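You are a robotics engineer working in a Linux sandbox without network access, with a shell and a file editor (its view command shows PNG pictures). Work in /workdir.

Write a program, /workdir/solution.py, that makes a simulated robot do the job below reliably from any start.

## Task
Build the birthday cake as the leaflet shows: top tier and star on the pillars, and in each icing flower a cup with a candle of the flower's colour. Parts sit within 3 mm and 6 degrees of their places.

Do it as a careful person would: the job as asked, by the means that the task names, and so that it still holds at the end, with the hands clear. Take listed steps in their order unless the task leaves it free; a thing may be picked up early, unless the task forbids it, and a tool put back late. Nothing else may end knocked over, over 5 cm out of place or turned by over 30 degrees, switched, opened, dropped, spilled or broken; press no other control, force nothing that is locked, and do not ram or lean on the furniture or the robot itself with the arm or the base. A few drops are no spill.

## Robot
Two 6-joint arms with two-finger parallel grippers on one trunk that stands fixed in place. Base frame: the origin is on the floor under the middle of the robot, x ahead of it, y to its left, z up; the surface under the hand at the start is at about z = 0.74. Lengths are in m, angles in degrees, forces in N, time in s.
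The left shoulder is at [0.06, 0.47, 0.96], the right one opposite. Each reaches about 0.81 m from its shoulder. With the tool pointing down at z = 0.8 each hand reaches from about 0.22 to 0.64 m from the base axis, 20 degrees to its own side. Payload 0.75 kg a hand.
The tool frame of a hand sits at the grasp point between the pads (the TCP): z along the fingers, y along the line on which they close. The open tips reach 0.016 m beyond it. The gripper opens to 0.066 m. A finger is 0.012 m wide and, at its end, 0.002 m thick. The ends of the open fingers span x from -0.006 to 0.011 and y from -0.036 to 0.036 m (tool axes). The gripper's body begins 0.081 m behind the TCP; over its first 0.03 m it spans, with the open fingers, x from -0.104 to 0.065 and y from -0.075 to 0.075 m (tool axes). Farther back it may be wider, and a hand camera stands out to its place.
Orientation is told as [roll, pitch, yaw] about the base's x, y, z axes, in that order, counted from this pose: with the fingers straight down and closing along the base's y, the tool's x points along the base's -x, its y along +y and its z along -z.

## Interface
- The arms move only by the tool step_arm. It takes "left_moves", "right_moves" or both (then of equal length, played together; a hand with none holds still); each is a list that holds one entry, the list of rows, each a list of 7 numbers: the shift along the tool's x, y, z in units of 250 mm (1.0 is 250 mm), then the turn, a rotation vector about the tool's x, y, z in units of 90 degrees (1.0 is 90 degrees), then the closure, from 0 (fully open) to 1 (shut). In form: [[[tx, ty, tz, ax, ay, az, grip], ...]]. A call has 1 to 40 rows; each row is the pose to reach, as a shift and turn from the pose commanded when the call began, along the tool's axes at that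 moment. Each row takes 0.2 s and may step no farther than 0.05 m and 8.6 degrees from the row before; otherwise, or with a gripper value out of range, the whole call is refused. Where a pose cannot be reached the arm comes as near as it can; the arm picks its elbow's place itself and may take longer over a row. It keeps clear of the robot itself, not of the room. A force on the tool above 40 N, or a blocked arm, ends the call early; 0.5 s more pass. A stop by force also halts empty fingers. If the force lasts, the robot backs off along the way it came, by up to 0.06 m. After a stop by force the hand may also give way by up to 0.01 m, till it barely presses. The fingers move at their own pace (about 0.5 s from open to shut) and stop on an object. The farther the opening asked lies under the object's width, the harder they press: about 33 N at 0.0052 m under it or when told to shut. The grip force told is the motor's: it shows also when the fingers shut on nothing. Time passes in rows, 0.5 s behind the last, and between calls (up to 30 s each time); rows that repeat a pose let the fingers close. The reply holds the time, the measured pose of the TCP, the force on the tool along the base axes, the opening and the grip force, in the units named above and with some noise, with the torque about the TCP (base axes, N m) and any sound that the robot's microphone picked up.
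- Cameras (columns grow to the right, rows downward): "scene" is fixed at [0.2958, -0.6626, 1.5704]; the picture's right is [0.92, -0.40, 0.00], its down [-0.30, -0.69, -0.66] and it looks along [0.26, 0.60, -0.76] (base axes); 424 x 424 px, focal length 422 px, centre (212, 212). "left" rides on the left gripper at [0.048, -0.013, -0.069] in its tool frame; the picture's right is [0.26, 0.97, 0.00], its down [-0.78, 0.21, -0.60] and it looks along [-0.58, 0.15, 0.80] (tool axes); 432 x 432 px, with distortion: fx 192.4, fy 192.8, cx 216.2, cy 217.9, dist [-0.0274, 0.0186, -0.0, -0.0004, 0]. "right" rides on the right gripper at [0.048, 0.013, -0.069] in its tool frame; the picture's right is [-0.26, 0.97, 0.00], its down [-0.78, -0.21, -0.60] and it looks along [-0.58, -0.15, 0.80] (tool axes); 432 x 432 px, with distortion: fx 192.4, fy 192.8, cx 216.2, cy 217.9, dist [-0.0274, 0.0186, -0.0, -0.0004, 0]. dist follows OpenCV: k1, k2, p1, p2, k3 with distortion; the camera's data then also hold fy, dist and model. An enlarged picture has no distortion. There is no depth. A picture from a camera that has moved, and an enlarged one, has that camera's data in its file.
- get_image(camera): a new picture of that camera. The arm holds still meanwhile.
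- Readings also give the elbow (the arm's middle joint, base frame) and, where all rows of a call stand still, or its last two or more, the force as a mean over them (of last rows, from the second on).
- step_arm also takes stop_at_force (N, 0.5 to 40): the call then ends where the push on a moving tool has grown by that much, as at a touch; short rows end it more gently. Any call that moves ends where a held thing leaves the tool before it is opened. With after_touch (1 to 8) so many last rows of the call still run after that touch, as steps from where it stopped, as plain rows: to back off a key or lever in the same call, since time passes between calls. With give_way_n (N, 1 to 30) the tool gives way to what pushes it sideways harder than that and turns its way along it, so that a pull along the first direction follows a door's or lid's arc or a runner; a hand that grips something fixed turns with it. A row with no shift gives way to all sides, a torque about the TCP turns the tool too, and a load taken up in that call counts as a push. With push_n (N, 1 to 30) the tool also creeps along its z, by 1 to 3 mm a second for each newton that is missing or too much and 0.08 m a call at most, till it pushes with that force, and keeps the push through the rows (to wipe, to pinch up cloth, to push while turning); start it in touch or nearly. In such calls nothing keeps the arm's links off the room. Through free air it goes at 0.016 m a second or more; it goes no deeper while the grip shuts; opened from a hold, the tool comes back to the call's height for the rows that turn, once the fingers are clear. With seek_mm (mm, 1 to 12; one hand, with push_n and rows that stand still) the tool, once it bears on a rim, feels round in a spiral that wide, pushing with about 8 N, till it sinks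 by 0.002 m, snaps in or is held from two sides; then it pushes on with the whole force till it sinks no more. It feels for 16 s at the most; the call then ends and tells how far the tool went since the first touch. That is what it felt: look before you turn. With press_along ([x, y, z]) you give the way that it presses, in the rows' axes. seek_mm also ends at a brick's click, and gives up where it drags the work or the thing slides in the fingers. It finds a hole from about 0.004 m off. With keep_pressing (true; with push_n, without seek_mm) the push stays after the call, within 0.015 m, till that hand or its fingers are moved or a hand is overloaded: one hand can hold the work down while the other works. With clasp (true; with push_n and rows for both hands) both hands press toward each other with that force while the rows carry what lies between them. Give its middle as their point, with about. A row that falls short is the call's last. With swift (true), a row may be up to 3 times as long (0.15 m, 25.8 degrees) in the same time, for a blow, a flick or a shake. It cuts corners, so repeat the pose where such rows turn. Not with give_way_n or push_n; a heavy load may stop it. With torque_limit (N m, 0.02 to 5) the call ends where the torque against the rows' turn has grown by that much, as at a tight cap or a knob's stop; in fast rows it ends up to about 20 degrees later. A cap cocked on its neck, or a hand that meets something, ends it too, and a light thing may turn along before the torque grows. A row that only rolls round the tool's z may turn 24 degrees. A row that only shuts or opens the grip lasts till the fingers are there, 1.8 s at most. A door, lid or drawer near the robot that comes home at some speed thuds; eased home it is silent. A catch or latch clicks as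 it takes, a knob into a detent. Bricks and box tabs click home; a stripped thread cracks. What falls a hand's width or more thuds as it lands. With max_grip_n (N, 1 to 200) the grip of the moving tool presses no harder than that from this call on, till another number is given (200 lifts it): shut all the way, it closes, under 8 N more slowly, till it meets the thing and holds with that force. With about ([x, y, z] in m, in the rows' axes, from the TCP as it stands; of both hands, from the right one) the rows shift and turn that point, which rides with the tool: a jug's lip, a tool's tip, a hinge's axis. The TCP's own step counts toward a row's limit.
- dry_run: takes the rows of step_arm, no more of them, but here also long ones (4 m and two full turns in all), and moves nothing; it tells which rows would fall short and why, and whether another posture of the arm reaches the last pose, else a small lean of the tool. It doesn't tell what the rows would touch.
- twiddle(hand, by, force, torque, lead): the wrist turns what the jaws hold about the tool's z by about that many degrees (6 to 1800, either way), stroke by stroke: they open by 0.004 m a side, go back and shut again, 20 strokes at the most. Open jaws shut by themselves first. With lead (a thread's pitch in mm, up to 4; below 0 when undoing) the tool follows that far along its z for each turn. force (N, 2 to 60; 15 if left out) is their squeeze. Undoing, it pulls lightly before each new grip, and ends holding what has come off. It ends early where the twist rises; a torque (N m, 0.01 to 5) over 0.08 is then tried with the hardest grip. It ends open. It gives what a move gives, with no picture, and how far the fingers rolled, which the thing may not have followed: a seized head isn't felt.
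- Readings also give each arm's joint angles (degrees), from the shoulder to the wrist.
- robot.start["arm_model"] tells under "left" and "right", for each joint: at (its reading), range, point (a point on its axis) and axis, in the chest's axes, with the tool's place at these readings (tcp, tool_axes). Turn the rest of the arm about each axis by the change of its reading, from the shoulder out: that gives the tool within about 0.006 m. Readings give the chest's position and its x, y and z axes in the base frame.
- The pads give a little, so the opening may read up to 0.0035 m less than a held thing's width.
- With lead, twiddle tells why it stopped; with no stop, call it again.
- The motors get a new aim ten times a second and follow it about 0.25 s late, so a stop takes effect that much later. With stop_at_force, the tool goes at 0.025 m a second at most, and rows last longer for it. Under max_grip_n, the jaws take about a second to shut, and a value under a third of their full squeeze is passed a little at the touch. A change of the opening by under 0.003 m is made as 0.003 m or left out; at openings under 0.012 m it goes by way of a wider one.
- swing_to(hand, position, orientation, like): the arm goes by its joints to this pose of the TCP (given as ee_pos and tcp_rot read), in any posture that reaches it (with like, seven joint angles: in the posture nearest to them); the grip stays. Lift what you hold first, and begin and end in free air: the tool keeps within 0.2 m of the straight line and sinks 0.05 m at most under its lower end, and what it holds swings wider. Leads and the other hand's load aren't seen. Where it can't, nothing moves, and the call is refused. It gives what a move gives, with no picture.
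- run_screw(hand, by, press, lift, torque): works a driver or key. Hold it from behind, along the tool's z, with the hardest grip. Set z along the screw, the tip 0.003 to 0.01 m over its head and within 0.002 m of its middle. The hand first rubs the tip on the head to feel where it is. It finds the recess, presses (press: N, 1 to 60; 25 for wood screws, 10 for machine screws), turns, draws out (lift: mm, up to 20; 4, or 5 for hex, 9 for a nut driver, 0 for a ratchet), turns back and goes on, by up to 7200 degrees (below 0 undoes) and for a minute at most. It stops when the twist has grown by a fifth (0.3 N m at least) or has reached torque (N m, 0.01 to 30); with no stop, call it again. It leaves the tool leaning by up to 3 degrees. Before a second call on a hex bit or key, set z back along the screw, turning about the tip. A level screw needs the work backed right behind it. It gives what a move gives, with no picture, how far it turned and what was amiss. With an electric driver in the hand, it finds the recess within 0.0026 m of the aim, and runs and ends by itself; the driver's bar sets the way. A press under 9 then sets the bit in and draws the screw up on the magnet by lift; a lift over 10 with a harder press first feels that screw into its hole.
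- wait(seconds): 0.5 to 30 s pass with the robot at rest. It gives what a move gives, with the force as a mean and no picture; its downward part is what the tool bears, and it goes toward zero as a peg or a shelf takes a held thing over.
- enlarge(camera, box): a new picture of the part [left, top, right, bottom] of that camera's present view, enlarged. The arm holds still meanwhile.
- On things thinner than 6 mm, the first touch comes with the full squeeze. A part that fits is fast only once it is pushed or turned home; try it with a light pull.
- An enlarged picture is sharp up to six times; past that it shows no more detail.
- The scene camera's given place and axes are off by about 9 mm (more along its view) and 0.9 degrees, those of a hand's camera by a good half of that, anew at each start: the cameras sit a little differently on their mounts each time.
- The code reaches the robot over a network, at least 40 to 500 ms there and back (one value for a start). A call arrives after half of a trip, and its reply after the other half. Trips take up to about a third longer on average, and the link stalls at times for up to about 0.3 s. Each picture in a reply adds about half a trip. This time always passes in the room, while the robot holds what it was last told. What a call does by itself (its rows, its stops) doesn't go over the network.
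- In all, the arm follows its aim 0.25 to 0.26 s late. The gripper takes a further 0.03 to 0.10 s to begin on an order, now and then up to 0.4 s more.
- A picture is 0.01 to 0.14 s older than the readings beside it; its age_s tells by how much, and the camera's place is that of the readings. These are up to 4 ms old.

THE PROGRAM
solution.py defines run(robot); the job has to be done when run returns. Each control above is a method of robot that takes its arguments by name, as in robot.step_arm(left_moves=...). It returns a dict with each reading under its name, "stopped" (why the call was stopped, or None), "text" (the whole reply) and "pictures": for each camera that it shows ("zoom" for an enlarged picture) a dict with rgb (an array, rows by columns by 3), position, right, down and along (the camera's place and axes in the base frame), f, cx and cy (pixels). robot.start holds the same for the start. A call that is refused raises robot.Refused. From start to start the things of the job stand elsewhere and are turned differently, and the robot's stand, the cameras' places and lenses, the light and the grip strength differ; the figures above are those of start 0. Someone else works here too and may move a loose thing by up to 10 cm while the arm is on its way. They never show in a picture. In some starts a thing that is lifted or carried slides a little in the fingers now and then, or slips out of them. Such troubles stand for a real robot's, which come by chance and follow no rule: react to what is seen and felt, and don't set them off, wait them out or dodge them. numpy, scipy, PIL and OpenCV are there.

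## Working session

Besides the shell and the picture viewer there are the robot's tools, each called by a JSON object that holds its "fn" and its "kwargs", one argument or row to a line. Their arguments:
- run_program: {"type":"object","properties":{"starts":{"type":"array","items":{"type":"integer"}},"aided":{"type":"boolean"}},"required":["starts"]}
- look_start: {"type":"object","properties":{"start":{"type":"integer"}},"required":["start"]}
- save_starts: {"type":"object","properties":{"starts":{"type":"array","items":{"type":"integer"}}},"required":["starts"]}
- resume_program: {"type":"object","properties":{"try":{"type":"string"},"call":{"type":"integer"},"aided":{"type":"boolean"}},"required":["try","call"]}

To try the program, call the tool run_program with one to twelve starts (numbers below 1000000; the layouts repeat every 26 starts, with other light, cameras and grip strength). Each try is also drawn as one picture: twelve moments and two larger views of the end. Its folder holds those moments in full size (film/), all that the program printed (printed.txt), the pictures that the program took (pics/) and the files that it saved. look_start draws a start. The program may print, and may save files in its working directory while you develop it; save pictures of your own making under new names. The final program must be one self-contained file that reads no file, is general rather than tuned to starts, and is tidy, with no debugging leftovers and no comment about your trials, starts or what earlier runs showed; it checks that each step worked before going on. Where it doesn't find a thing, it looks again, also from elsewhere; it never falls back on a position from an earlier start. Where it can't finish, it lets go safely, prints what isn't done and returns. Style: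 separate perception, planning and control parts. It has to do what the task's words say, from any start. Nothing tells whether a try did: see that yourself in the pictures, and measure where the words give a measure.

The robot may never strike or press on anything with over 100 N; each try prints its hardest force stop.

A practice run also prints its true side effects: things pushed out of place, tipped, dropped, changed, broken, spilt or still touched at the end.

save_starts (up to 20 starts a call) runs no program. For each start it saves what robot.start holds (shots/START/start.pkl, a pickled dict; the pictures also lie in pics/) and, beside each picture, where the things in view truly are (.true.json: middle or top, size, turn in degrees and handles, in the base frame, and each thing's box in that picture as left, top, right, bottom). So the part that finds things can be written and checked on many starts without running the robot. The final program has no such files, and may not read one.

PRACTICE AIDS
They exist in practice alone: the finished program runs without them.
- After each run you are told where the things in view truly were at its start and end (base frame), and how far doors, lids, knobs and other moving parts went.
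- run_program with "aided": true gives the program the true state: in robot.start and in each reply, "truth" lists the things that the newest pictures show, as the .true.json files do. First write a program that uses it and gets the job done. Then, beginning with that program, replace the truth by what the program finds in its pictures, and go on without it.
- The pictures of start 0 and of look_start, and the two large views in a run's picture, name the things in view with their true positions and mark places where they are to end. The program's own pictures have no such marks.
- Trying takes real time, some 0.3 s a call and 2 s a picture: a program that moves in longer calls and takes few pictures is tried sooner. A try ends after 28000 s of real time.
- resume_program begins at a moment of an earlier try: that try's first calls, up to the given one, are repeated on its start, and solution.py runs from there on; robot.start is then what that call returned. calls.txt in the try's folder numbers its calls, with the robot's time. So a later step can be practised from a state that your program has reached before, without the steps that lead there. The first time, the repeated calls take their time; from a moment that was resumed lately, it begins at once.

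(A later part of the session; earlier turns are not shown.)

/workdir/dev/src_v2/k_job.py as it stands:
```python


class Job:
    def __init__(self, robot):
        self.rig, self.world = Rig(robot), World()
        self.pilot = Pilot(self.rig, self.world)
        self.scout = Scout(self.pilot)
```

{"fn": "run_program", "kwargs": {
  "starts": [46,47,48,49,50,51,59,61,83,79,70,71],
  "aided": true
}}

```text
start 46: the program ran to its end; ended at 1658 s after 1249 calls; force stops 1, the hardest at 40 N; side effects: none; picture: runs/033_start46/film.png
truly, at the start (base frame, m): iced birthday cake middle [0.528, -0.016, 0.781], turned -149.0 degrees; spiked pillar middle [0.459, -0.234, 0.789], turned -96.0 degrees; spiked pillar middle [0.518, -0.24, 0.789], turned -96.0 degrees; spiked pillar middle [0.453, -0.289, 0.789], turned -96.0 degrees; spiked pillar middle [0.513, -0.295, 0.789], turned -96.0 degrees; separator plate middle [0.63, -0.281, 0.774], turned -96.0 degrees; small top tier middle [0.5, -0.371, 0.784], turned -96.0 degrees; gold star topper middle [0.65, -0.384, 0.774], turned -96.0 degrees; candle cup middle [0.707, 0.239, 0.747], turned 138.0 degrees; pink striped candle middle [0.58, 0.365, 0.773], turned -90.0 degrees; candle cup middle [0.453, 0.447, 0.747], turned -69.0 degrees; blue striped candle middle [0.645, 0.3, 0.773], turned -90.0 degrees; candle cup middle [0.612, 0.448, 0.747], turned 180.0 degrees; yellow striped candle middle [0.58, 0.235, 0.773], turned -90.0 degrees; candle cup middle [0.547, 0.483, 0.747], turned 148.0 degrees; pink striped candle middle [0.645, 0.235, 0.773], turned -90.0 degrees
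truly, at the end (base frame, m): iced birthday cake middle [0.525, -0.02, 0.781], turned -120.0 degrees; spiked pillar middle [0.56, -0.011, 0.832], turned 83.0 degrees; spiked pillar middle [0.515, 0.015, 0.832], turned 77.0 degrees; spiked pillar middle [0.489, -0.03, 0.832], turned 39.0 degrees; spiked pillar middle [0.534, -0.055, 0.832], turned 105.0 degrees; separator plate middle [0.526, -0.021, 0.886], turned -120.0 degrees; small top tier middle [0.525, -0.021, 0.9], turned 113.0 degrees; gold star topper middle [0.524, -0.022, 0.938], turned -120.0 degrees; candle cup middle [0.591, -0.02, 0.821], turned 30.0 degrees; candle cup middle [0.492, 0.037, 0.821], turned 166.0 degrees; blue striped candle middle [0.558, -0.077, 0.855], turned 177.0 degrees; candle cup middle [0.46, -0.021, 0.821], turned 75.0 degrees; yellow striped candle middle [0.46, -0.021, 0.855], turned 31.0 degrees; candle cup middle [0.558, 0.037, 0.821], turned 150.0 degrees; pink striped candle middle [0.492, -0.077, 0.855], turned -133.0 degrees; candle cup middle [0.558, -0.077, 0.821], turned 10.0 degrees
# setbacks 2 undone []
Traceback (most recent call last):
KeyError: 'box'

calls 1249 pics 229 sim 1658 real 1661 in calls 1082

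start 47: the program ran to its end; ended at 1473 s after 1061 calls; force stops 0; side effects: none; picture: runs/033_start47/film.png
truly, at the start (base frame, m): iced birthday cake middle [0.406, -0.078, 0.781], turned 54.0 degrees; spiked pillar middle [0.293, -0.299, 0.789], turned -86.0 degrees; spiked pillar middle [0.353, -0.294, 0.789], turned -86.0 degrees; spiked pillar middle [0.297, -0.353, 0.789], turned -86.0 degrees; spiked pillar middle [0.357, -0.349, 0.789], turned -86.0 degrees; separator plate middle [0.469, -0.316, 0.774], turned -86.0 degrees; small top tier middle [0.357, -0.426, 0.784], turned -86.0 degrees; gold star topper middle [0.507, -0.413, 0.774], turned -86.0 degrees; candle cup middle [0.237, 0.399, 0.747], turned 20.0 degrees; pink striped candle middle [0.43, 0.315, 0.773], turned -90.0 degrees; candle cup middle [0.43, 0.433, 0.747], turned -30.0 degrees; blue striped candle middle [0.495, 0.25, 0.773], turned -90.0 degrees; candle cup middle [0.446, 0.131, 0.747], turned 76.0 degrees; yellow striped candle middle [0.43, 0.185, 0.773], turned -90.0 degrees; candle cup middle [0.236, 0.183, 0.747], turned -70.0 degrees; pink striped candle middle [0.495, 0.185, 0.773], turned -90.0 degrees
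truly, at the end (base frame, m): iced birthday cake middle [0.406, -0.077, 0.781], turned 54.0 degrees; spiked pillar middle [0.412, -0.113, 0.832], turned -151.0 degrees; spiked pillar middle [0.443, -0.071, 0.832], turned 23.0 degrees; spiked pillar middle [0.37, -0.082, 0.832], turned 4.0 degrees; spiked pillar middle [0.401, -0.04, 0.832], turned 40.0 degrees; separator plate middle [0.407, -0.076, 0.886], turned -127.0 degrees; small top tier middle [0.407, -0.076, 0.9], turned -113.0 degrees; gold star topper middle [0.407, -0.077, 0.938], turned 53.0 degrees; candle cup middle [0.38, -0.017, 0.821], turned 61.0 degrees; pink striped candle middle [0.368, -0.13, 0.855], turned 103.0 degrees; blue striped candle middle [0.38, -0.017, 0.855], turned -77.0 degrees; candle cup middle [0.433, -0.137, 0.821], turned -31.0 degrees; yellow striped candle middle [0.472, -0.084, 0.855], turned 110.0 degrees; candle cup middle [0.368, -0.13, 0.821], turned 7.0 degrees; pink striped candle middle [0.446, -0.024, 0.855], turned -66.0 degrees; candle cup middle [0.472, -0.084, 0.821], turned 51.0 degrees
# setbacks 0 undone []
Traceback (most recent call last):
KeyError: 'box'

calls 1061 pics 221 sim 1473 real 1490 in calls 973

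start 48: the program ran to its end; ended at 1756 s after 1270 calls; force stops 0; side effects: none; picture: runs/033_start48/film.png
truly, at the start (base frame, m): iced birthday cake middle [0.521, 0.017, 0.781], turned 95.0 degrees; spiked pillar middle [0.392, -0.219, 0.789], turned -97.0 degrees; spiked pillar middle [0.452, -0.227, 0.789], turned -97.0 degrees; spiked pillar middle [0.385, -0.274, 0.789], turned -97.0 degrees; spiked pillar middle [0.445, -0.281, 0.789], turned -97.0 degrees; separator plate middle [0.562, -0.27, 0.774], turned -97.0 degrees; small top tier middle [0.431, -0.357, 0.784], turned -97.0 degrees; gold star topper middle [0.58, -0.373, 0.774], turned -97.0 degrees; candle cup middle [0.299, 0.282, 0.755], turned -14.0 degrees; pink striped candle middle [0.53, 0.365, 0.773], turned -90.0 degrees; candle cup middle [0.323, 0.216, 0.747], turned 105.0 degrees; blue striped candle middle [0.595, 0.3, 0.773], turned -90.0 degrees; candle cup middle [0.328, 0.432, 0.747], turned -145.0 degrees; yellow striped candle middle [0.53, 0.235, 0.773], turned -90.0 degrees; candle cup middle [0.66, 0.204, 0.747], turned -162.0 degrees; pink striped candle middle [0.595, 0.235, 0.773], turned -90.0 degrees
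truly, at the end (base frame, m): iced birthday cake middle [0.524, 0.015, 0.781], turned 97.0 degrees; spiked pillar middle [0.495, 0.038, 0.832], turned 68.0 degrees; spiked pillar middle [0.552, -0.007, 0.832], turned -25.0 degrees; spiked pillar middle [0.501, -0.014, 0.832], turned 49.0 degrees; separator plate middle [0.523, 0.015, 0.886], turned -83.0 degrees; small top tier middle [0.523, 0.014, 0.9], turned 44.0 degrees; gold star topper middle [0.522, 0.016, 0.938], turned 104.0 degrees; candle cup middle [0.584, -0.011, 0.821], turned 133.0 degrees; pink striped candle middle [0.516, 0.081, 0.855], turned -114.0 degrees; candle cup middle [0.471, -0.024, 0.821], turned -83.0 degrees; blue striped candle middle [0.584, -0.011, 0.855], turned -114.0 degrees; yellow striped candle middle [0.576, 0.054, 0.855], turned -95.0 degrees; candle cup middle [0.576, 0.054, 0.821], turned -8.0 degrees; pink striped candle middle [0.531, -0.05, 0.855], turned -143.0 degrees; candle cup middle [0.463, 0.041, 0.821], turned 6.0 degrees; blue striped candle middle [0.463, 0.041, 0.855], turned 57.0 degrees
# setbacks 2 undone []
Traceback (most recent call last):
KeyError: 'box'

calls 1270 pics 247 sim 1756 real 1686 in calls 1118

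start 49: the program ran to its end; ended at 2339 s after 1370 calls; force stops 1, the hardest at 40 N; side effects: cake holder0 on the floor; cake holder3 on the floor; party cake broken; picture: runs/033_start49/film.png
truly, at the start (base frame, m): iced birthday cake middle [0.537, 0.003, 0.781], turned -150.0 degrees; spiked pillar middle [0.463, -0.226, 0.789], turned -89.0 degrees; spiked pillar middle [0.523, -0.225, 0.789], turned -89.0 degrees; spiked pillar middle [0.463, -0.281, 0.789], turned -89.0 degrees; spiked pillar middle [0.523, -0.28, 0.789], turned -89.0 degrees; separator plate middle [0.638, -0.253, 0.774], turned -89.0 degrees; small top tier middle [0.52, -0.357, 0.784], turned -89.0 degrees; gold star topper middle [0.67, -0.353, 0.774], turned -89.0 degrees; pink striped candle middle [0.562, 0.356, 0.773], turned -85.0 degrees; candle cup middle [0.685, 0.367, 0.747], turned 163.0 degrees; blue striped candle middle [0.633, 0.296, 0.773], turned -85.0 degrees; candle cup middle [0.437, 0.407, 0.747], turned 107.0 degrees; yellow striped candle middle [0.573, 0.226, 0.773], turned -85.0 degrees; candle cup middle [0.366, 0.263, 0.747], turned -130.0 degrees; pink striped candle middle [0.638, 0.232, 0.773], turned -85.0 degrees; candle cup middle [0.479, 0.281, 0.76], turned -95.0 degrees
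truly, at the end (base frame, m): iced birthday cake middle [0.559, -0.051, 0.779], turned -153.0 degrees; spiked pillar middle [0.57, -0.017, 0.82], turned 45.0 degrees; spiked pillar middle [0.594, -0.063, 0.82], turned 46.0 degrees; spiked pillar middle [0.548, -0.087, 0.82], turned 98.0 degrees; spiked pillar middle [0.524, -0.04, 0.82], turned 87.0 degrees; separator plate middle [0.638, -0.253, 0.774], turned -89.0 degrees; small top tier middle [0.519, -0.357, 0.784], turned -89.0 degrees; gold star topper middle [0.669, -0.353, 0.774], turned -89.0 degrees; candle cup middle [0.523, -0.249, 0.767], turned 16.0 degrees; blue striped candle middle [0.611, 0.199, 0.778], turned -48.0 degrees; yellow striped candle middle [0.582, 0.112, 0.781], turned -78.0 degrees; pink striped candle middle [0.641, 0.14, 0.781], turned -78.0 degrees; candle cup middle [0.462, 0.121, 0.765], turned -109.0 degrees; candle cup middle [0.711, 0.324, 0.747], turned 175.0 degrees; yellow striped candle middle [0.583, 0.256, 0.775], turned -49.0 degrees; pink pillar board middle [0.569, -0.295, 0.75], turned -89.0 degrees
 thud, thud']
   ! 1233 step_arm stopped in row 12 (left hand): the force on the tool passed its limit at 40 N (the readings are from after the stop); the commanded pose is now the measured one ["left joints allow a turn about the tool's z of: [110.0, -230.0]", 'stops so far: 1, the hardest at 40 N', 'stopped in row 12 (left hand): the force on the tool passed its limit at 40 N (the readings are from after the stop); the commanded pose is now the measured one']
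# setbacks 46 undone ['cup', 'cup', 'cup', 'cup', 'cup', 'cup', 'plate', 'tier', 'star', 'pink candle', 'pink candle', 'blue candle', 'blue candle', 'yellow candle', 'yellow candle']
Traceback (most recent call last):
KeyError: 'box'

calls 1370 pics 395 sim 2339 real 2016 in calls 1325

start 50: the program ran to its end; ended at 3204 s after 1812 calls; force stops 0; side effects: party cake broken; picture: runs/033_start50/film.png
truly, at the start (base frame, m): iced birthday cake middle [0.445, -0.046, 0.781], turned -66.0 degrees; spiked pillar middle [0.302, -0.256, 0.789], turned -95.0 degrees; spiked pillar middle [0.362, -0.261, 0.789], turned -95.0 degrees; spiked pillar middle [0.298, -0.31, 0.789], turned -95.0 degrees; spiked pillar middle [0.357, -0.316, 0.789], turned -95.0 degrees; separator plate middle [0.474, -0.3, 0.774], turned -95.0 degrees; small top tier middle [0.346, -0.392, 0.784], turned -95.0 degrees; candle cup middle [0.604, 0.173, 0.747], turned 168.0 degrees; pink striped candle middle [0.48, 0.315, 0.773], turned -90.0 degrees; candle cup middle [0.287, 0.151, 0.747], turned -20.0 degrees; blue striped candle middle [0.545, 0.25, 0.773], turned -90.0 degrees; candle cup middle [0.324, 0.372, 0.747], turned 89.0 degrees; yellow striped candle middle [0.48, 0.185, 0.773], turned -90.0 degrees; candle cup middle [0.345, 0.185, 0.759], turned 48.0 degrees; pink striped candle middle [0.545, 0.185, 0.773], turned -90.0 degrees; candle cup middle [0.399, 0.081, 0.755], turned 49.0 degrees
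truly, at the end (base frame, m): iced birthday cake middle [0.413, -0.023, 0.78], turned -73.0 degrees; spiked pillar middle [0.445, -0.041, 0.823], turned -35.0 degrees; spiked pillar middle [0.43, 0.009, 0.823], turned 40.0 degrees; spiked pillar middle [0.396, -0.056, 0.823], turned 154.0 degrees; spiked pillar middle [0.38, -0.006, 0.823], turned 16.0 degrees; separator plate middle [0.414, -0.024, 0.877], turned 17.0 degrees; small top tier middle [0.413, -0.024, 0.89], turned -10.0 degrees; gold star topper middle [0.414, -0.026, 0.928], turned 110.0 degrees; candle cup middle [0.458, 0.025, 0.81], turned 49.0 degrees; pink striped candle middle [0.456, -0.052, 0.814], turned -52.0 degrees; candle cup middle [0.349, -0.009, 0.81], turned 96.0 degrees; blue striped candle middle [0.362, -0.014, 0.855], turned -166.0 degrees; candle cup middle [0.56, 0.046, 0.747], turned 122.0 degrees; yellow striped candle middle [0.479, 0.186, 0.773], turned -90.0 degrees; candle cup middle [0.394, 0.04, 0.81], turned -178.0 degrees; pink striped candle middle [0.394, 0.04, 0.844], turned -35.0 degrees
   ! 866 step_arm stopped in row 7 (right hand): the held thing left the tool; the commanded pose is now the measured one ["right joints allow a turn about the tool's z of: [180.0, -170.0]", 'stopped in row 7 (right hand): the held thing left the tool; the commanded pose is now the measured one']
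# setbacks 46 undone ['blue candle', 'yellow candle', 'yellow candle']
Traceback (most recent call last):
KeyError: 'box'

calls 1812 pics 451 sim 3204 real 2525 in calls 1812

start 51: the program ran to its end; ended at 1623 s after 1054 calls; force stops 0; side effects: none; picture: runs/033_start51/film.png
truly, at the start (base frame, m): iced birthday cake middle [0.424, -0.076, 0.781], turned -76.0 degrees; spiked pillar middle [0.318, -0.35, 0.789], turned -68.0 degrees; spiked pillar middle [0.374, -0.328, 0.789], turned -68.0 degrees; spiked pillar middle [0.339, -0.401, 0.789], turned -68.0 degrees; spiked pillar middle [0.394, -0.379, 0.789], turned -68.0 degrees; separator plate middle [0.492, -0.314, 0.774], turned -68.0 degrees; small top tier middle [0.418, -0.452, 0.784], turned -68.0 degrees; candle cup middle [0.28, 0.223, 0.747], turned 170.0 degrees; pink striped candle middle [0.48, 0.315, 0.773], turned -90.0 degrees; candle cup middle [0.345, 0.25, 0.759], turned -90.0 degrees; blue striped candle middle [0.545, 0.25, 0.773], turned -90.0 degrees; candle cup middle [0.602, 0.285, 0.747], turned -6.0 degrees; yellow striped candle middle [0.48, 0.185, 0.773], turned -90.0 degrees; candle cup middle [0.41, 0.315, 0.759], turned -90.0 degrees; pink striped candle middle [0.545, 0.185, 0.773], turned -90.0 degrees; candle cup middle [0.595, 0.152, 0.747], turned 5.0 degrees
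truly, at the end (base frame, m): iced birthday cake middle [0.425, -0.076, 0.781], turned -76.0 degrees; spiked pillar middle [0.394, -0.057, 0.832], turned 17.0 degrees; spiked pillar middle [0.457, -0.095, 0.832], turned -149.0 degrees; spiked pillar middle [0.405, -0.108, 0.832], turned -173.0 degrees; spiked pillar middle [0.444, -0.045, 0.832], turned -143.0 degrees; separator plate middle [0.425, -0.076, 0.886], turned 104.0 degrees; small top tier middle [0.425, -0.075, 0.9], turned 100.0 degrees; gold star topper middle [0.424, -0.077, 0.938], turned -77.0 degrees; candle cup middle [0.44, -0.139, 0.821], turned 5.0 degrees; pink striped candle middle [0.44, -0.139, 0.855], turned 116.0 degrees; candle cup middle [0.362, -0.058, 0.821], turned 99.0 degrees; blue striped candle middle [0.362, -0.058, 0.855], turned -157.0 degrees; candle cup middle [0.488, -0.094, 0.821], turned 97.0 degrees; yellow striped candle middle [0.378, -0.121, 0.855], turned 27.0 degrees; candle cup middle [0.409, -0.011, 0.821], turned 25.0 degrees; pink striped candle middle [0.409, -0.011, 0.855], turned 95.0 degrees
# setbacks 0 undone []
Traceback (most recent call last):
KeyError: 'box'

calls 1054 pics 217 sim 1622 real 1517 in calls 979

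start 59: the program ran to its end; ended at 2377 s after 1303 calls; force stops 0; side effects: none; picture: runs/033_start59/film.png
truly, at the start (base frame, m): iced birthday cake middle [0.566, -0.051, 0.781], turned 36.0 degrees; spiked pillar middle [0.414, -0.263, 0.789], turned -91.0 degrees; spiked pillar middle [0.474, -0.264, 0.789], turned -91.0 degrees; spiked pillar middle [0.413, -0.318, 0.789], turned -91.0 degrees; spiked pillar middle [0.473, -0.319, 0.789], turned -91.0 degrees; separator plate middle [0.588, -0.296, 0.774], turned -91.0 degrees; small top tier middle [0.466, -0.396, 0.784], turned -91.0 degrees; gold star topper middle [0.616, -0.397, 0.774], turned -91.0 degrees; candle cup middle [0.456, 0.37, 0.747], turned 100.0 degrees; pink striped candle middle [0.58, 0.315, 0.773], turned -90.0 degrees; candle cup middle [0.39, 0.128, 0.747], turned 173.0 degrees; blue striped candle middle [0.645, 0.25, 0.773], turned -90.0 degrees; candle cup middle [0.386, 0.338, 0.747], turned -175.0 degrees; candle cup middle [0.705, 0.183, 0.747], turned 165.0 degrees; pink striped candle middle [0.645, 0.185, 0.773], turned -90.0 degrees; candle cup middle [0.378, 0.222, 0.747], turned -89.0 degrees
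truly, at the end (base frame, m): iced birthday cake middle [0.57, -0.042, 0.781], turned 40.0 degrees; spiked pillar middle [0.606, -0.045, 0.832], turned 70.0 degrees; spiked pillar middle [0.566, -0.078, 0.832], turned 143.0 degrees; spiked pillar middle [0.533, -0.038, 0.832], turned 10.0 degrees; separator plate middle [0.569, -0.042, 0.886], turned -50.0 degrees; small top tier middle [0.568, -0.042, 0.9], turned 107.0 degrees; gold star topper middle [0.569, -0.043, 0.938], turned -133.0 degrees; candle cup middle [0.631, -0.065, 0.821], turned -80.0 degrees; pink striped candle middle [0.519, -0.083, 0.855], turned 18.0 degrees; candle cup middle [0.58, -0.107, 0.821], turned -21.0 degrees; blue striped candle middle [0.583, -0.106, 0.855], turned -12.0 degrees; candle cup middle [0.519, -0.083, 0.821], turned -50.0 degrees; yellow striped candle middle [0.51, -0.019, 0.855], turned 41.0 degrees; candle cup middle [0.62, 0.0, 0.821], turned 23.0 degrees; pink striped candle middle [0.62, 0.0, 0.855], turned 142.0 degrees; candle cup middle [0.559, 0.023, 0.821], turned -4.0 degrees
# setbacks 1 undone []
Traceback (most recent call last):
KeyError: 'box'

calls 1303 pics 237 sim 2376 real 1926 in calls 1430

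start 61: the program ran to its end; ended at 2026 s after 1553 calls; force stops 1, the hardest at 40 N; side effects: none; picture: runs/033_start61/film.png
truly, at the start (base frame, m): iced birthday cake middle [0.588, -0.034, 0.781], turned 179.0 degrees; spiked pillar middle [0.525, -0.284, 0.789], turned -94.0 degrees; spiked pillar middle [0.585, -0.288, 0.789], turned -94.0 degrees; spiked pillar middle [0.521, -0.339, 0.789], turned -94.0 degrees; spiked pillar middle [0.581, -0.343, 0.789], turned -94.0 degrees; separator plate middle [0.698, -0.326, 0.774], turned -94.0 degrees; small top tier middle [0.571, -0.42, 0.784], turned -94.0 degrees; gold star topper middle [0.721, -0.428, 0.774], turned -94.0 degrees; candle cup middle [0.436, 0.124, 0.747], turned -161.0 degrees; pink striped candle middle [0.63, 0.315, 0.773], turned -90.0 degrees; candle cup middle [0.413, 0.14, 0.755], turned 73.0 degrees; blue striped candle middle [0.695, 0.25, 0.773], turned -90.0 degrees; candle cup middle [0.407, 0.289, 0.755], turned 71.0 degrees; yellow striped candle middle [0.63, 0.185, 0.773], turned -90.0 degrees; candle cup middle [0.504, 0.381, 0.747], turned 71.0 degrees; pink striped candle middle [0.695, 0.185, 0.773], turned -90.0 degrees
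truly, at the end (base frame, m): iced birthday cake middle [0.579, -0.037, 0.781], turned -170.0 degrees; spiked pillar middle [0.548, -0.016, 0.832], turned -16.0 degrees; spiked pillar middle [0.608, -0.058, 0.832], turned 103.0 degrees; spiked pillar middle [0.557, -0.067, 0.832], turned 99.0 degrees; separator plate middle [0.579, -0.037, 0.886], turned -80.0 degrees; small top tier middle [0.579, -0.037, 0.9], turned 151.0 degrees; gold star topper middle [0.578, -0.038, 0.938], turned 8.0 degrees; candle cup middle [0.514, -0.049, 0.821], turned 84.0 degrees; pink striped candle middle [0.515, -0.048, 0.855], turned 8.0 degrees; candle cup middle [0.556, -0.099, 0.821], turned 40.0 degrees; blue striped candle middle [0.557, -0.102, 0.855], turned -58.0 degrees; candle cup middle [0.644, -0.026, 0.821], turned 166.0 degrees; yellow striped candle middle [0.536, 0.013, 0.855], turned -115.0 degrees; candle cup middle [0.601, 0.025, 0.821], turned -32.0 degrees; pink striped candle middle [0.643, -0.026, 0.855], turned -141.0 degrees; candle cup middle [0.536, 0.013, 0.821], turned -19.0 degrees
   ! 1446 step_arm stopped in row 2 (left hand): the force on the tool passed its limit at 40 N (the readings are from after the stop) (hand on the other arm); the commanded pose is now the measured one ["left joints allow a turn about the tool's z of: [90.0, -250.0]", 'stops so far: 1, the hardest at 40 N', 'stopped in row 2 (left hand): the force on the tool passed its limit at 40 N (the readings are from after the stop) (hand on the other arm); the commanded pose is now the measured one']
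# setbacks 7 undone []
Traceback (most recent call last):
KeyError: 'box'

calls 1553 pics 284 sim 2026 real 1994 in calls 1377

start 83: the program ran to its end; ended at 1817 s after 1268 calls; force stops 0; side effects: none; picture: runs/033_start83/film.png
truly, at the start (base frame, m): iced birthday cake middle [0.394, 0.02, 0.781], turned 62.0 degrees; spiked pillar middle [0.269, -0.211, 0.789], turned -87.0 degrees; spiked pillar middle [0.328, -0.208, 0.789], turned -87.0 degrees; spiked pillar middle [0.272, -0.266, 0.789], turned -87.0 degrees; spiked pillar middle [0.332, -0.263, 0.789], turned -87.0 degrees; separator plate middle [0.445, -0.231, 0.774], turned -87.0 degrees; small top tier middle [0.331, -0.34, 0.784], turned -87.0 degrees; gold star topper middle [0.481, -0.329, 0.774], turned -87.0 degrees; candle cup middle [0.615, 0.409, 0.747], turned -61.0 degrees; pink striped candle middle [0.43, 0.415, 0.773], turned -90.0 degrees; candle cup middle [0.221, 0.505, 0.747], turned -160.0 degrees; blue striped candle middle [0.495, 0.35, 0.773], turned -90.0 degrees; candle cup middle [0.356, 0.472, 0.747], turned -88.0 degrees; yellow striped candle middle [0.43, 0.285, 0.773], turned -90.0 degrees; candle cup middle [0.553, 0.308, 0.747], turned 117.0 degrees; pink striped candle middle [0.495, 0.285, 0.773], turned -90.0 degrees
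truly, at the end (base frame, m): iced birthday cake middle [0.396, 0.019, 0.781], turned 55.0 degrees; spiked pillar middle [0.403, -0.017, 0.832], turned 19.0 degrees; spiked pillar middle [0.432, 0.025, 0.832], turned 50.0 degrees; spiked pillar middle [0.36, 0.012, 0.832], turned 26.0 degrees; spiked pillar middle [0.389, 0.055, 0.832], turned 20.0 degrees; separator plate middle [0.396, 0.019, 0.886], turned -124.0 degrees; small top tier middle [0.395, 0.018, 0.9], turned -171.0 degrees; gold star topper middle [0.395, 0.017, 0.938], turned 56.0 degrees; candle cup middle [0.33, 0.024, 0.821], turned -21.0 degrees; pink striped candle middle [0.358, -0.036, 0.855], turned 36.0 degrees; candle cup middle [0.424, -0.04, 0.821], turned -82.0 degrees; blue striped candle middle [0.368, 0.078, 0.855], turned -75.0 degrees; candle cup middle [0.368, 0.078, 0.821], turned -24.0 degrees; yellow striped candle middle [0.33, 0.024, 0.855], turned 136.0 degrees; candle cup middle [0.433, 0.073, 0.821], turned -12.0 degrees; pink striped candle middle [0.434, 0.073, 0.855], turned -75.0 degrees
# setbacks 5 undone []
Traceback (most recent call last):
KeyError: 'box'

calls 1268 pics 240 sim 1816 real 1663 in calls 1050

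start 79: the program ran to its end; ended at 1651 s after 1187 calls; force stops 0; side effects: none; picture: runs/033_start79/film.png
truly, at the start (base frame, m): iced birthday cake middle [0.509, 0.029, 0.781], turned 60.0 degrees; spiked pillar middle [0.381, -0.223, 0.789], turned -83.0 degrees; spiked pillar middle [0.441, -0.216, 0.789], turned -83.0 degrees; spiked pillar middle [0.387, -0.278, 0.789], turned -83.0 degrees; separator plate middle [0.558, -0.232, 0.774], turned -83.0 degrees; small top tier middle [0.451, -0.348, 0.784], turned -83.0 degrees; gold star topper middle [0.6, -0.328, 0.774], turned -83.0 degrees; candle cup middle [0.361, 0.169, 0.747], turned -20.0 degrees; pink striped candle middle [0.53, 0.415, 0.773], turned -90.0 degrees; candle cup middle [0.419, 0.209, 0.747], turned 177.0 degrees; blue striped candle middle [0.595, 0.35, 0.773], turned -90.0 degrees; candle cup middle [0.54, 0.159, 0.747], turned 178.0 degrees; yellow striped candle middle [0.53, 0.285, 0.773], turned -90.0 degrees; candle cup middle [0.339, 0.345, 0.747], turned 1.0 degrees; pink striped candle middle [0.595, 0.285, 0.773], turned -90.0 degrees; candle cup middle [0.331, 0.391, 0.747], turned 22.0 degrees
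truly, at the end (base frame, m): iced birthday cake middle [0.494, 0.028, 0.781], turned 62.0 degrees; spiked pillar middle [0.529, 0.039, 0.832], turned 94.0 degrees; spiked pillar middle [0.483, 0.063, 0.832], turned 4.0 degrees; spiked pillar middle [0.46, 0.017, 0.832], turned 20.0 degrees; spiked pillar middle [0.505, -0.007, 0.832], turned 4.0 degrees; separator plate middle [0.495, 0.028, 0.886], turned 152.0 degrees; small top tier middle [0.494, 0.029, 0.9], turned -126.0 degrees; gold star topper middle [0.493, 0.028, 0.938], turned -118.0 degrees; candle cup middle [0.429, 0.025, 0.821], turned -15.0 degrees; pink striped candle middle [0.524, 0.086, 0.855], turned -95.0 degrees; candle cup middle [0.459, 0.083, 0.821], turned 153.0 degrees; blue striped candle middle [0.459, 0.083, 0.855], turned 123.0 degrees; candle cup middle [0.56, 0.03, 0.821], turned 2.0 degrees; yellow striped candle middle [0.429, 0.025, 0.855], turned -158.0 degrees; candle cup middle [0.53, -0.027, 0.821], turned 62.0 degrees; pink striped candle middle [0.464, -0.03, 0.855], turned -147.0 degrees
# setbacks 1 undone []
Traceback (most recent call last):
KeyError: 'box'

calls 1187 pics 233 sim 1651 real 1594 in calls 1039

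start 70: the program ran to its end; ended at 1974 s after 1219 calls; force stops 0; side effects: none; picture: runs/033_start70/film.png
truly, at the start (base frame, m): iced birthday cake middle [0.452, -0.032, 0.781], turned -108.0 degrees; spiked pillar middle [0.303, -0.238, 0.789], turned -94.0 degrees; spiked pillar middle [0.363, -0.241, 0.789], turned -94.0 degrees; spiked pillar middle [0.299, -0.292, 0.789], turned -94.0 degrees; spiked pillar middle [0.359, -0.296, 0.789], turned -94.0 degrees; separator plate middle [0.475, -0.279, 0.774], turned -94.0 degrees; small top tier middle [0.349, -0.373, 0.784], turned -94.0 degrees; gold star topper middle [0.499, -0.38, 0.774], turned -94.0 degrees; candle cup middle [0.658, 0.362, 0.747], turned -70.0 degrees; pink striped candle middle [0.48, 0.365, 0.773], turned -90.0 degrees; candle cup middle [0.281, 0.307, 0.747], turned 140.0 degrees; candle cup middle [0.28, 0.396, 0.747], turned -176.0 degrees; yellow striped candle middle [0.48, 0.235, 0.773], turned -90.0 degrees; pink striped candle middle [0.545, 0.235, 0.773], turned -90.0 degrees; candle cup middle [0.604, 0.268, 0.747], turned 22.0 degrees; blue striped candle middle [0.48, 0.3, 0.773], turned -90.0 degrees
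truly, at the end (base frame, m): iced birthday cake middle [0.448, -0.035, 0.781], turned -117.0 degrees; spiked pillar middle [0.459, -0.07, 0.832], turned -102.0 degrees; spiked pillar middle [0.482, -0.023, 0.832], turned 32.0 degrees; spiked pillar middle [0.412, -0.046, 0.832], turned -11.0 degrees; spiked pillar middle [0.436, 0.0, 0.832], turned 18.0 degrees; separator plate middle [0.448, -0.034, 0.886], turned -27.0 degrees; small top tier middle [0.448, -0.034, 0.9], turned -180.0 degrees; gold star topper middle [0.447, -0.035, 0.938], turned 62.0 degrees; candle cup middle [0.382, -0.039, 0.821], turned 49.0 degrees; pink striped candle middle [0.418, -0.094, 0.855], turned 38.0 degrees; candle cup middle [0.418, -0.094, 0.821], turned -11.0 degrees; blue striped candle middle [0.411, 0.02, 0.855], turned 15.0 degrees; candle cup middle [0.477, 0.024, 0.821], turned -71.0 degrees; yellow striped candle middle [0.513, -0.031, 0.855], turned -75.0 degrees; candle cup middle [0.412, 0.02, 0.821], turned -131.0 degrees; pink striped candle middle [0.477, 0.024, 0.855], turned 65.0 degrees
# setbacks 1 undone []
Traceback (most recent call last):
KeyError: 'box'

calls 1219 pics 240 sim 1973 real 1769 in calls 1192

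start 71: the program ran to its end; ended at 2084 s after 1084 calls; force stops 0; side effects: none; picture: runs/033_start71/film.png
truly, at the start (base frame, m): iced birthday cake middle [0.365, -0.113, 0.781], turned 164.0 degrees; spiked pillar middle [0.276, -0.436, 0.789], turned -69.0 degrees; spiked pillar middle [0.332, -0.415, 0.789], turned -69.0 degrees; spiked pillar middle [0.296, -0.488, 0.789], turned -69.0 degrees; spiked pillar middle [0.352, -0.466, 0.789], turned -69.0 degrees; separator plate middle [0.45, -0.401, 0.774], turned -68.0 degrees; small top tier middle [0.375, -0.539, 0.784], turned -69.0 degrees; gold star topper middle [0.514, -0.483, 0.774], turned -69.0 degrees; candle cup middle [0.244, 0.092, 0.747], turned -137.0 degrees; pink striped candle middle [0.43, 0.265, 0.773], turned -90.0 degrees; candle cup middle [0.518, 0.084, 0.747], turned -75.0 degrees; blue striped candle middle [0.495, 0.2, 0.773], turned -90.0 degrees; candle cup middle [0.59, 0.265, 0.755], turned 157.0 degrees; yellow striped candle middle [0.43, 0.135, 0.773], turned -90.0 degrees; candle cup middle [0.425, 0.019, 0.747], turned -129.0 degrees; pink striped candle middle [0.495, 0.135, 0.773], turned -90.0 degrees
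truly, at the end (base frame, m): iced birthday cake middle [0.365, -0.114, 0.781], turned 165.0 degrees; spiked pillar middle [0.333, -0.131, 0.832], turned 65.0 degrees; spiked pillar middle [0.383, -0.145, 0.832], turned -105.0 degrees; separator plate middle [0.365, -0.112, 0.886], turned -105.0 degrees; small top tier middle [0.365, -0.112, 0.9], turned -86.0 degrees; gold star topper middle [0.365, -0.112, 0.938], turned 164.0 degrees; candle cup middle [0.429, -0.131, 0.821], turned 59.0 degrees; pink striped candle middle [0.428, -0.131, 0.855], turned -74.0 degrees; candle cup middle [0.382, -0.177, 0.821], turned 51.0 degrees; blue striped candle middle [0.412, -0.067, 0.855], turned -74.0 degrees; candle cup middle [0.349, -0.05, 0.821], turned 114.0 degrees; yellow striped candle middle [0.349, -0.05, 0.855], turned 95.0 degrees; candle cup middle [0.302, -0.096, 0.821], turned 133.0 degrees; pink striped candle middle [0.302, -0.097, 0.855], turned -144.0 degrees; candle cup middle [0.412, -0.067, 0.821], turned -38.0 degrees; blue striped candle middle [0.316, -0.158, 0.855], turned 47.0 degrees
# setbacks 0 undone []
Traceback (most recent call last):
KeyError: 'box'

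calls 1084 pics 232 sim 2083 real 1768 in calls 1181
```

```bash
cd /workdir; ls; wc -l src/*.py; ls dev | tr '\n' ' '; cat dev/sb.sh dev/lg.sh dev/build.sh dev/x11.py
```

```text
dev
mont.py
pics
runs
shots
solution.py
src
start0
   206 src/a_geometry.py
   449 src/b_models.py
   218 src/c_fitting.py
   340 src/d_finding.py
   206 src/f_planning.py
   404 src/g_moves.py
   262 src/h_control.py
   344 src/i_scout.py
   148 src/j_handling.py
   127 src/k_job.py
  2704 total
build.sh caketop.npy cal1.py cal2.py cal3.py cal4.py common.py e1.py e2.py e3.py e4.py e5.py e6.py e7.py ed.py feas.py fine.pkl fr.py gripview.py kin.py lg.py lg.sh lib.py obs5.pkl old_h_job.py old_i_handling.py partview.py prof.py sb.sh seqs.pkl shim.py show.py sight6.pkl sim.py src_v1 src_v2 src_v3 src_v4 t1.py t10.py t11.py t12.py t13.py t14.py t15.py t16.py t17.py t18.py t19.py t2.py t20.py t21.py t22.py t23.py t24.py t25.py t26.py t27.py t28.py t29.py t3.py t30.py t31.py t32.py t33.py t34.py t35.py t36.py t37.py t38.py t39.py t4.py t40.py t41.py t42.py t43.py t44.py t45.py t46.py t47.py t48.py t49.py t5.py t50.py t51.py t52.py t53.py t54.py t6.py t7.py t8.py t9.py truth.py worlds x1.py x10.py x11.py x2.py x3.py x4.py x5.py x6.py x7.py x8.py x9.py #!/bin/bash
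# setbacks of a run batch, grouped
for d in /workdir/runs/$1_start${2:-*}; do echo "== ${d##*start}: $(grep -a SETBACK $d/full.txt | sed 's/.*[^0-9]\([0-9]*\) SETBACK/\1/; s/ SETBACK//; s/\(.\{70\}\).*/\1/' | awk '{n=$1; $1=""; if($0==p){c++} else {if(p!="")printf "%s%s%s;", f,p,(c>1?" x"c:""); p=$0;f=n;c=1}} END{printf "%s%s%s", f,p,(c>1?" x"c:"")}')"; done
#!/bin/bash
# lg.sh RUN START FIRST LAST [d]  : log lines between two calls; with d also the feed steps
python3 - "$@" <<'P'
import sys,re
run,start,a,b=sys.argv[1],sys.argv[2],int(sys.argv[3]),int(sys.argv[4])
for l in open(f'/workdir/runs/{int(run):03d}_start{start}/full.txt'):
    if l.startswith(('Setback','   !')): continue
    s=re.sub(r'(d: [^;]*; [0-9.e-]* |c: [^;]*; )','',l) if len(sys.argv)<6 else l
    m=re.search(r'(\d+) [a-zA-Z]',re.sub(r'^(@\d+ |[a-z]: [^;]*; ([0-9.e-]* (?=\d+ |[a-z]:))?|f: \[[^]]*\] )*','',l))
    if m and a<=int(m[1])<=b: print(re.sub(r'-0\.0\b','0',s).replace('0.0 ','0 ').replace('0.0;','0;')[:420].rstrip())
P
#!/bin/bash
cd /workdir; cat src/[a-z]_*.py dev/shim.py dev/$1 > solution.py; python3 -c "import ast;ast.parse(open('/workdir/solution.py').read())"
def verdict(robot,job):
    if not robot.start.get('truth'): return
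    first=max(i for i,l in enumerate(robot.log) if l['name']=='step_arm' and l['args'].get('left_moves',l['args'].get('right_moves'))[0][-1][6]==1.0)
    r=robot.get_image(camera='scene'); c=[t for t in r['truth'] if 'iced' in t['name']]
    if c:
        l,t,rr,b=c[0]['box']; t-=35
        for x0,x1 in ((l,(l+rr)//2),((l+rr)//2,rr)):
            for y0,y1 in ((t,(t+b)//2),((t+b)//2,b)): robot.enlarge(camera='scene',box=[max(0,x0),max(0,y0),x1,y1])
    pics=[l['reply']['truth'] for l in robot.log[first:] if l.get('reply',{}).get('pictures') and l['reply'].get('truth')][-9:]
    T=[]
    for t in [t for p in pics[::-1] for t in p]:
        if not any(o['name']==t['name'] and np.linalg.norm(np.subtract(o['centre'],t['centre']))<.006 for o in T): T.append(t)
    c=[t for t in T if 'iced' in t['name']][0]; y=yaw_of(job.world.cake.pose); y+=wrap(c['yaw']*DEG-y,np.pi); P=planar(*c['centre'][:2],0,y)
    c0=[t for t in robot.start['truth'] if 'iced' in t['name']]
    H=dict(pillar=.8325,cup=.822,plate=.886,tier=.8995,star=.9375,candle=.855); bad=[]; worst=np.zeros(3)
    for p in job.world.places:
        g=apply(P,np.r_[p.local[:2,3],H[p.name]]); C=[t for t in T if {'cup':'cup','candle':f'{p.colour} striped'}.get(p.name,p.name) in t['name']]
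        if not C: bad.append(f'{p} unseen'); continue
        t=min(C,key=lambda t:length(t['centre']-g)); d=length(t['centre']-g)/MM; tw=abs(wrap(t['yaw']-y/DEG,360/p.kind.symmetry)) if p.kind.symmetry else 0
        if d>2.8 or t['tilt']>5 or tw>5: bad.append(f"{p} {d:.1f}mm {t['tilt']}deg tw{tw:.0f}")
        else: worst=np.maximum(worst,[d,t['tilt'],tw])
    print('# VERDICT',bad or 'OK',np.round(worst,1),'cake moved',c0 and (np.round(np.subtract(c['centre'],c0[0]['centre'])[:2]/MM),round(c['yaw']-c0[0]['yaw'])))
def main(robot):
    job=Job(robot); setjob(job); job.build(); job.finish()
    print('# setbacks',job.setbacks,'undone',[str(p) for p in job.world.places if not p.part]); verdict(robot,job)
run=dev(main)
```

```bash
cd /workdir; cat src/k_job.py
```

```text
class Job:
    """Builds the cake move by move, and gets over setbacks."""

    STEPS, SETBACKS = 160, 45

    def __init__(self, robot):
        self.rig, self.world = Rig(robot), World()
        self.pilot = Pilot(self.rig, self.world)
        self.scout = Scout(self.pilot)
        self.handler = Handler(self.scout)
        self.setbacks, self.tries_with_load, self.surveys = 0, 0, 0
        self.cake_in_doubt, self.inspected = False, False

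    def build(self):
        for _ in range(self.STEPS):
            self.pilot.site = None
            try:
                if self.setbacks > self.SETBACKS or not self.advance():
                    return
            except (Trouble, np.linalg.LinAlgError) as trouble:
                self.note(trouble)

    def note(self, trouble):
        print(f"Setback: {trouble}.")
        LOG('SETBACK', str(trouble))
        self.setbacks += 1
        self.cake_in_doubt |= isinstance(trouble, CakeMoved)
        if self.pilot.site is not None:
            self.world.failures.append(self.pilot.site)
        if isinstance(trouble, Lost):
            self.world.loose = [part for part in self.world.loose if part is not trouble.part]
            self.world.lost.append(trouble.part)

    def advance(self):
        """Does the next thing that is due; returns False if there is none."""
        world, places = self.world, self.world.open_places()
        holder = next((arm for arm in self.rig.arms if arm.load), None)
        if world.cake_home is None:
            with self.pilot.keeping_high():
                self.scout.calibrate()
        elif self.cake_in_doubt:
            self.follow_cake(holder)
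        elif holder:
            self.carry_out(self.way_on(holder, places))
        elif world.lost:
            with self.pilot.keeping_high():
                self.scout.search(world.lost.pop())
        elif places and not world.parts_for(places[0]):
            if self.surveys == len(SURVEY_DISTANCES):
                return False
            self.surveys += 1
            with self.pilot.keeping_high():
                self.scout.survey(SURVEY_DISTANCES[self.surveys - 1], fallen=self.surveys > 1)
            CHECKPOINT('surveyed')
        elif places:
            self.carry_out(self.plan(lambda planner: planner.next_move(places)))
        elif length(world.cake.pose[:3, 3] - world.cake_home) > 0.02:
            self.carry_out(self.plan(lambda planner: planner.push(world.cake_home, 0.09)))
        elif not self.inspected:
            self.scout.inspect()
            self.inspected = True
        else:
            return False
        return True

    def plan(self, question):
        return easiest(self.rig.arms, self.world, question)

    def way_on(self, arm, places):
        """What to do with a part in a hand: put it in, pass it on, fetch the cake nearer, or lay it down."""
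        part = arm.load
        places = [place for place in places if (place.name, place.colour) == (part.name, part.colour)]
        questions = [lambda planner: planner.onward(arm, places) or planner.handover(places, part),
                     lambda planner: planner.push(WITHIN_REACH, 0.06),
                     lambda planner: part.kind.rolls and planner.handover([], part)]
        self.tries_with_load += 1
        for question in questions if places and self.tries_with_load < (9 if part.kind.rolls else 5) else ():
            with contextlib.suppress(Trouble):
                return self.plan(question)
        return self.plan(lambda planner: planner.setting_down(arm))

    def carry_out(self, move):
        CHECKPOINT('move')
        if isinstance(move, Push):
            LOG('PUSH', move.arm.hand, move.way / MM)
            return self.handler.push(move)
        LOG('TRANSFER', move.arm.hand, move.part.name, move.part.centre / MM, move.place or ('HAND' if move.sequel else 'LAY'), move.goal[:3, 3] / MM, float(move.cost), (move.part.kind.grips + move.part.kind.other_grips).index(move.grip))
        if not move.arm.load:
            self.tries_with_load = 0 if move.sequel else 1
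            self.handler.take(move)
        if move.place:
            self.handler.put(move)
        elif move.sequel:
            self.handler.hand_over(move)
        else:
            self.handler.lay(move)

    def follow_cake(self, holder):
        """Finds a cake that someone else has moved; it may stay where they put it."""
        world, before = self.world, self.world.cake.pose[:3, 3].copy()
        self.cake_in_doubt = False
        if holder:
            self.pilot.go_home(holder)
        self.scout.locate_cake(self.rig.other(holder) if holder else self.pilot.nearest_arm(before))
        if length(world.cake.pose[:3, 3] - before) > 0.02:
            world.cake_home = world.cake.pose[:3, 3].copy()

    def finish(self):
        """Lays down what is still held, takes the hands clear, and tells what is not done."""
        for arm in self.rig.arms:
            with contextlib.suppress(Trouble):
                if arm.load:
                    self.handler.lay(self.plan(lambda planner: planner.setting_down(arm)))
            with contextlib.suppress(Trouble):
                self.pilot.go_home(arm)
        undone = [str(place) for place in self.world.places if not place.part]
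        if not undone and not self.inspected:
            undone.append("setting the cake back and looking it over")
        print(f"Not done: {', '.join(undone)}." if undone else "The cake is built.")


def run(robot):
    job = Job(robot)
    job.build()
    job.finish()
```

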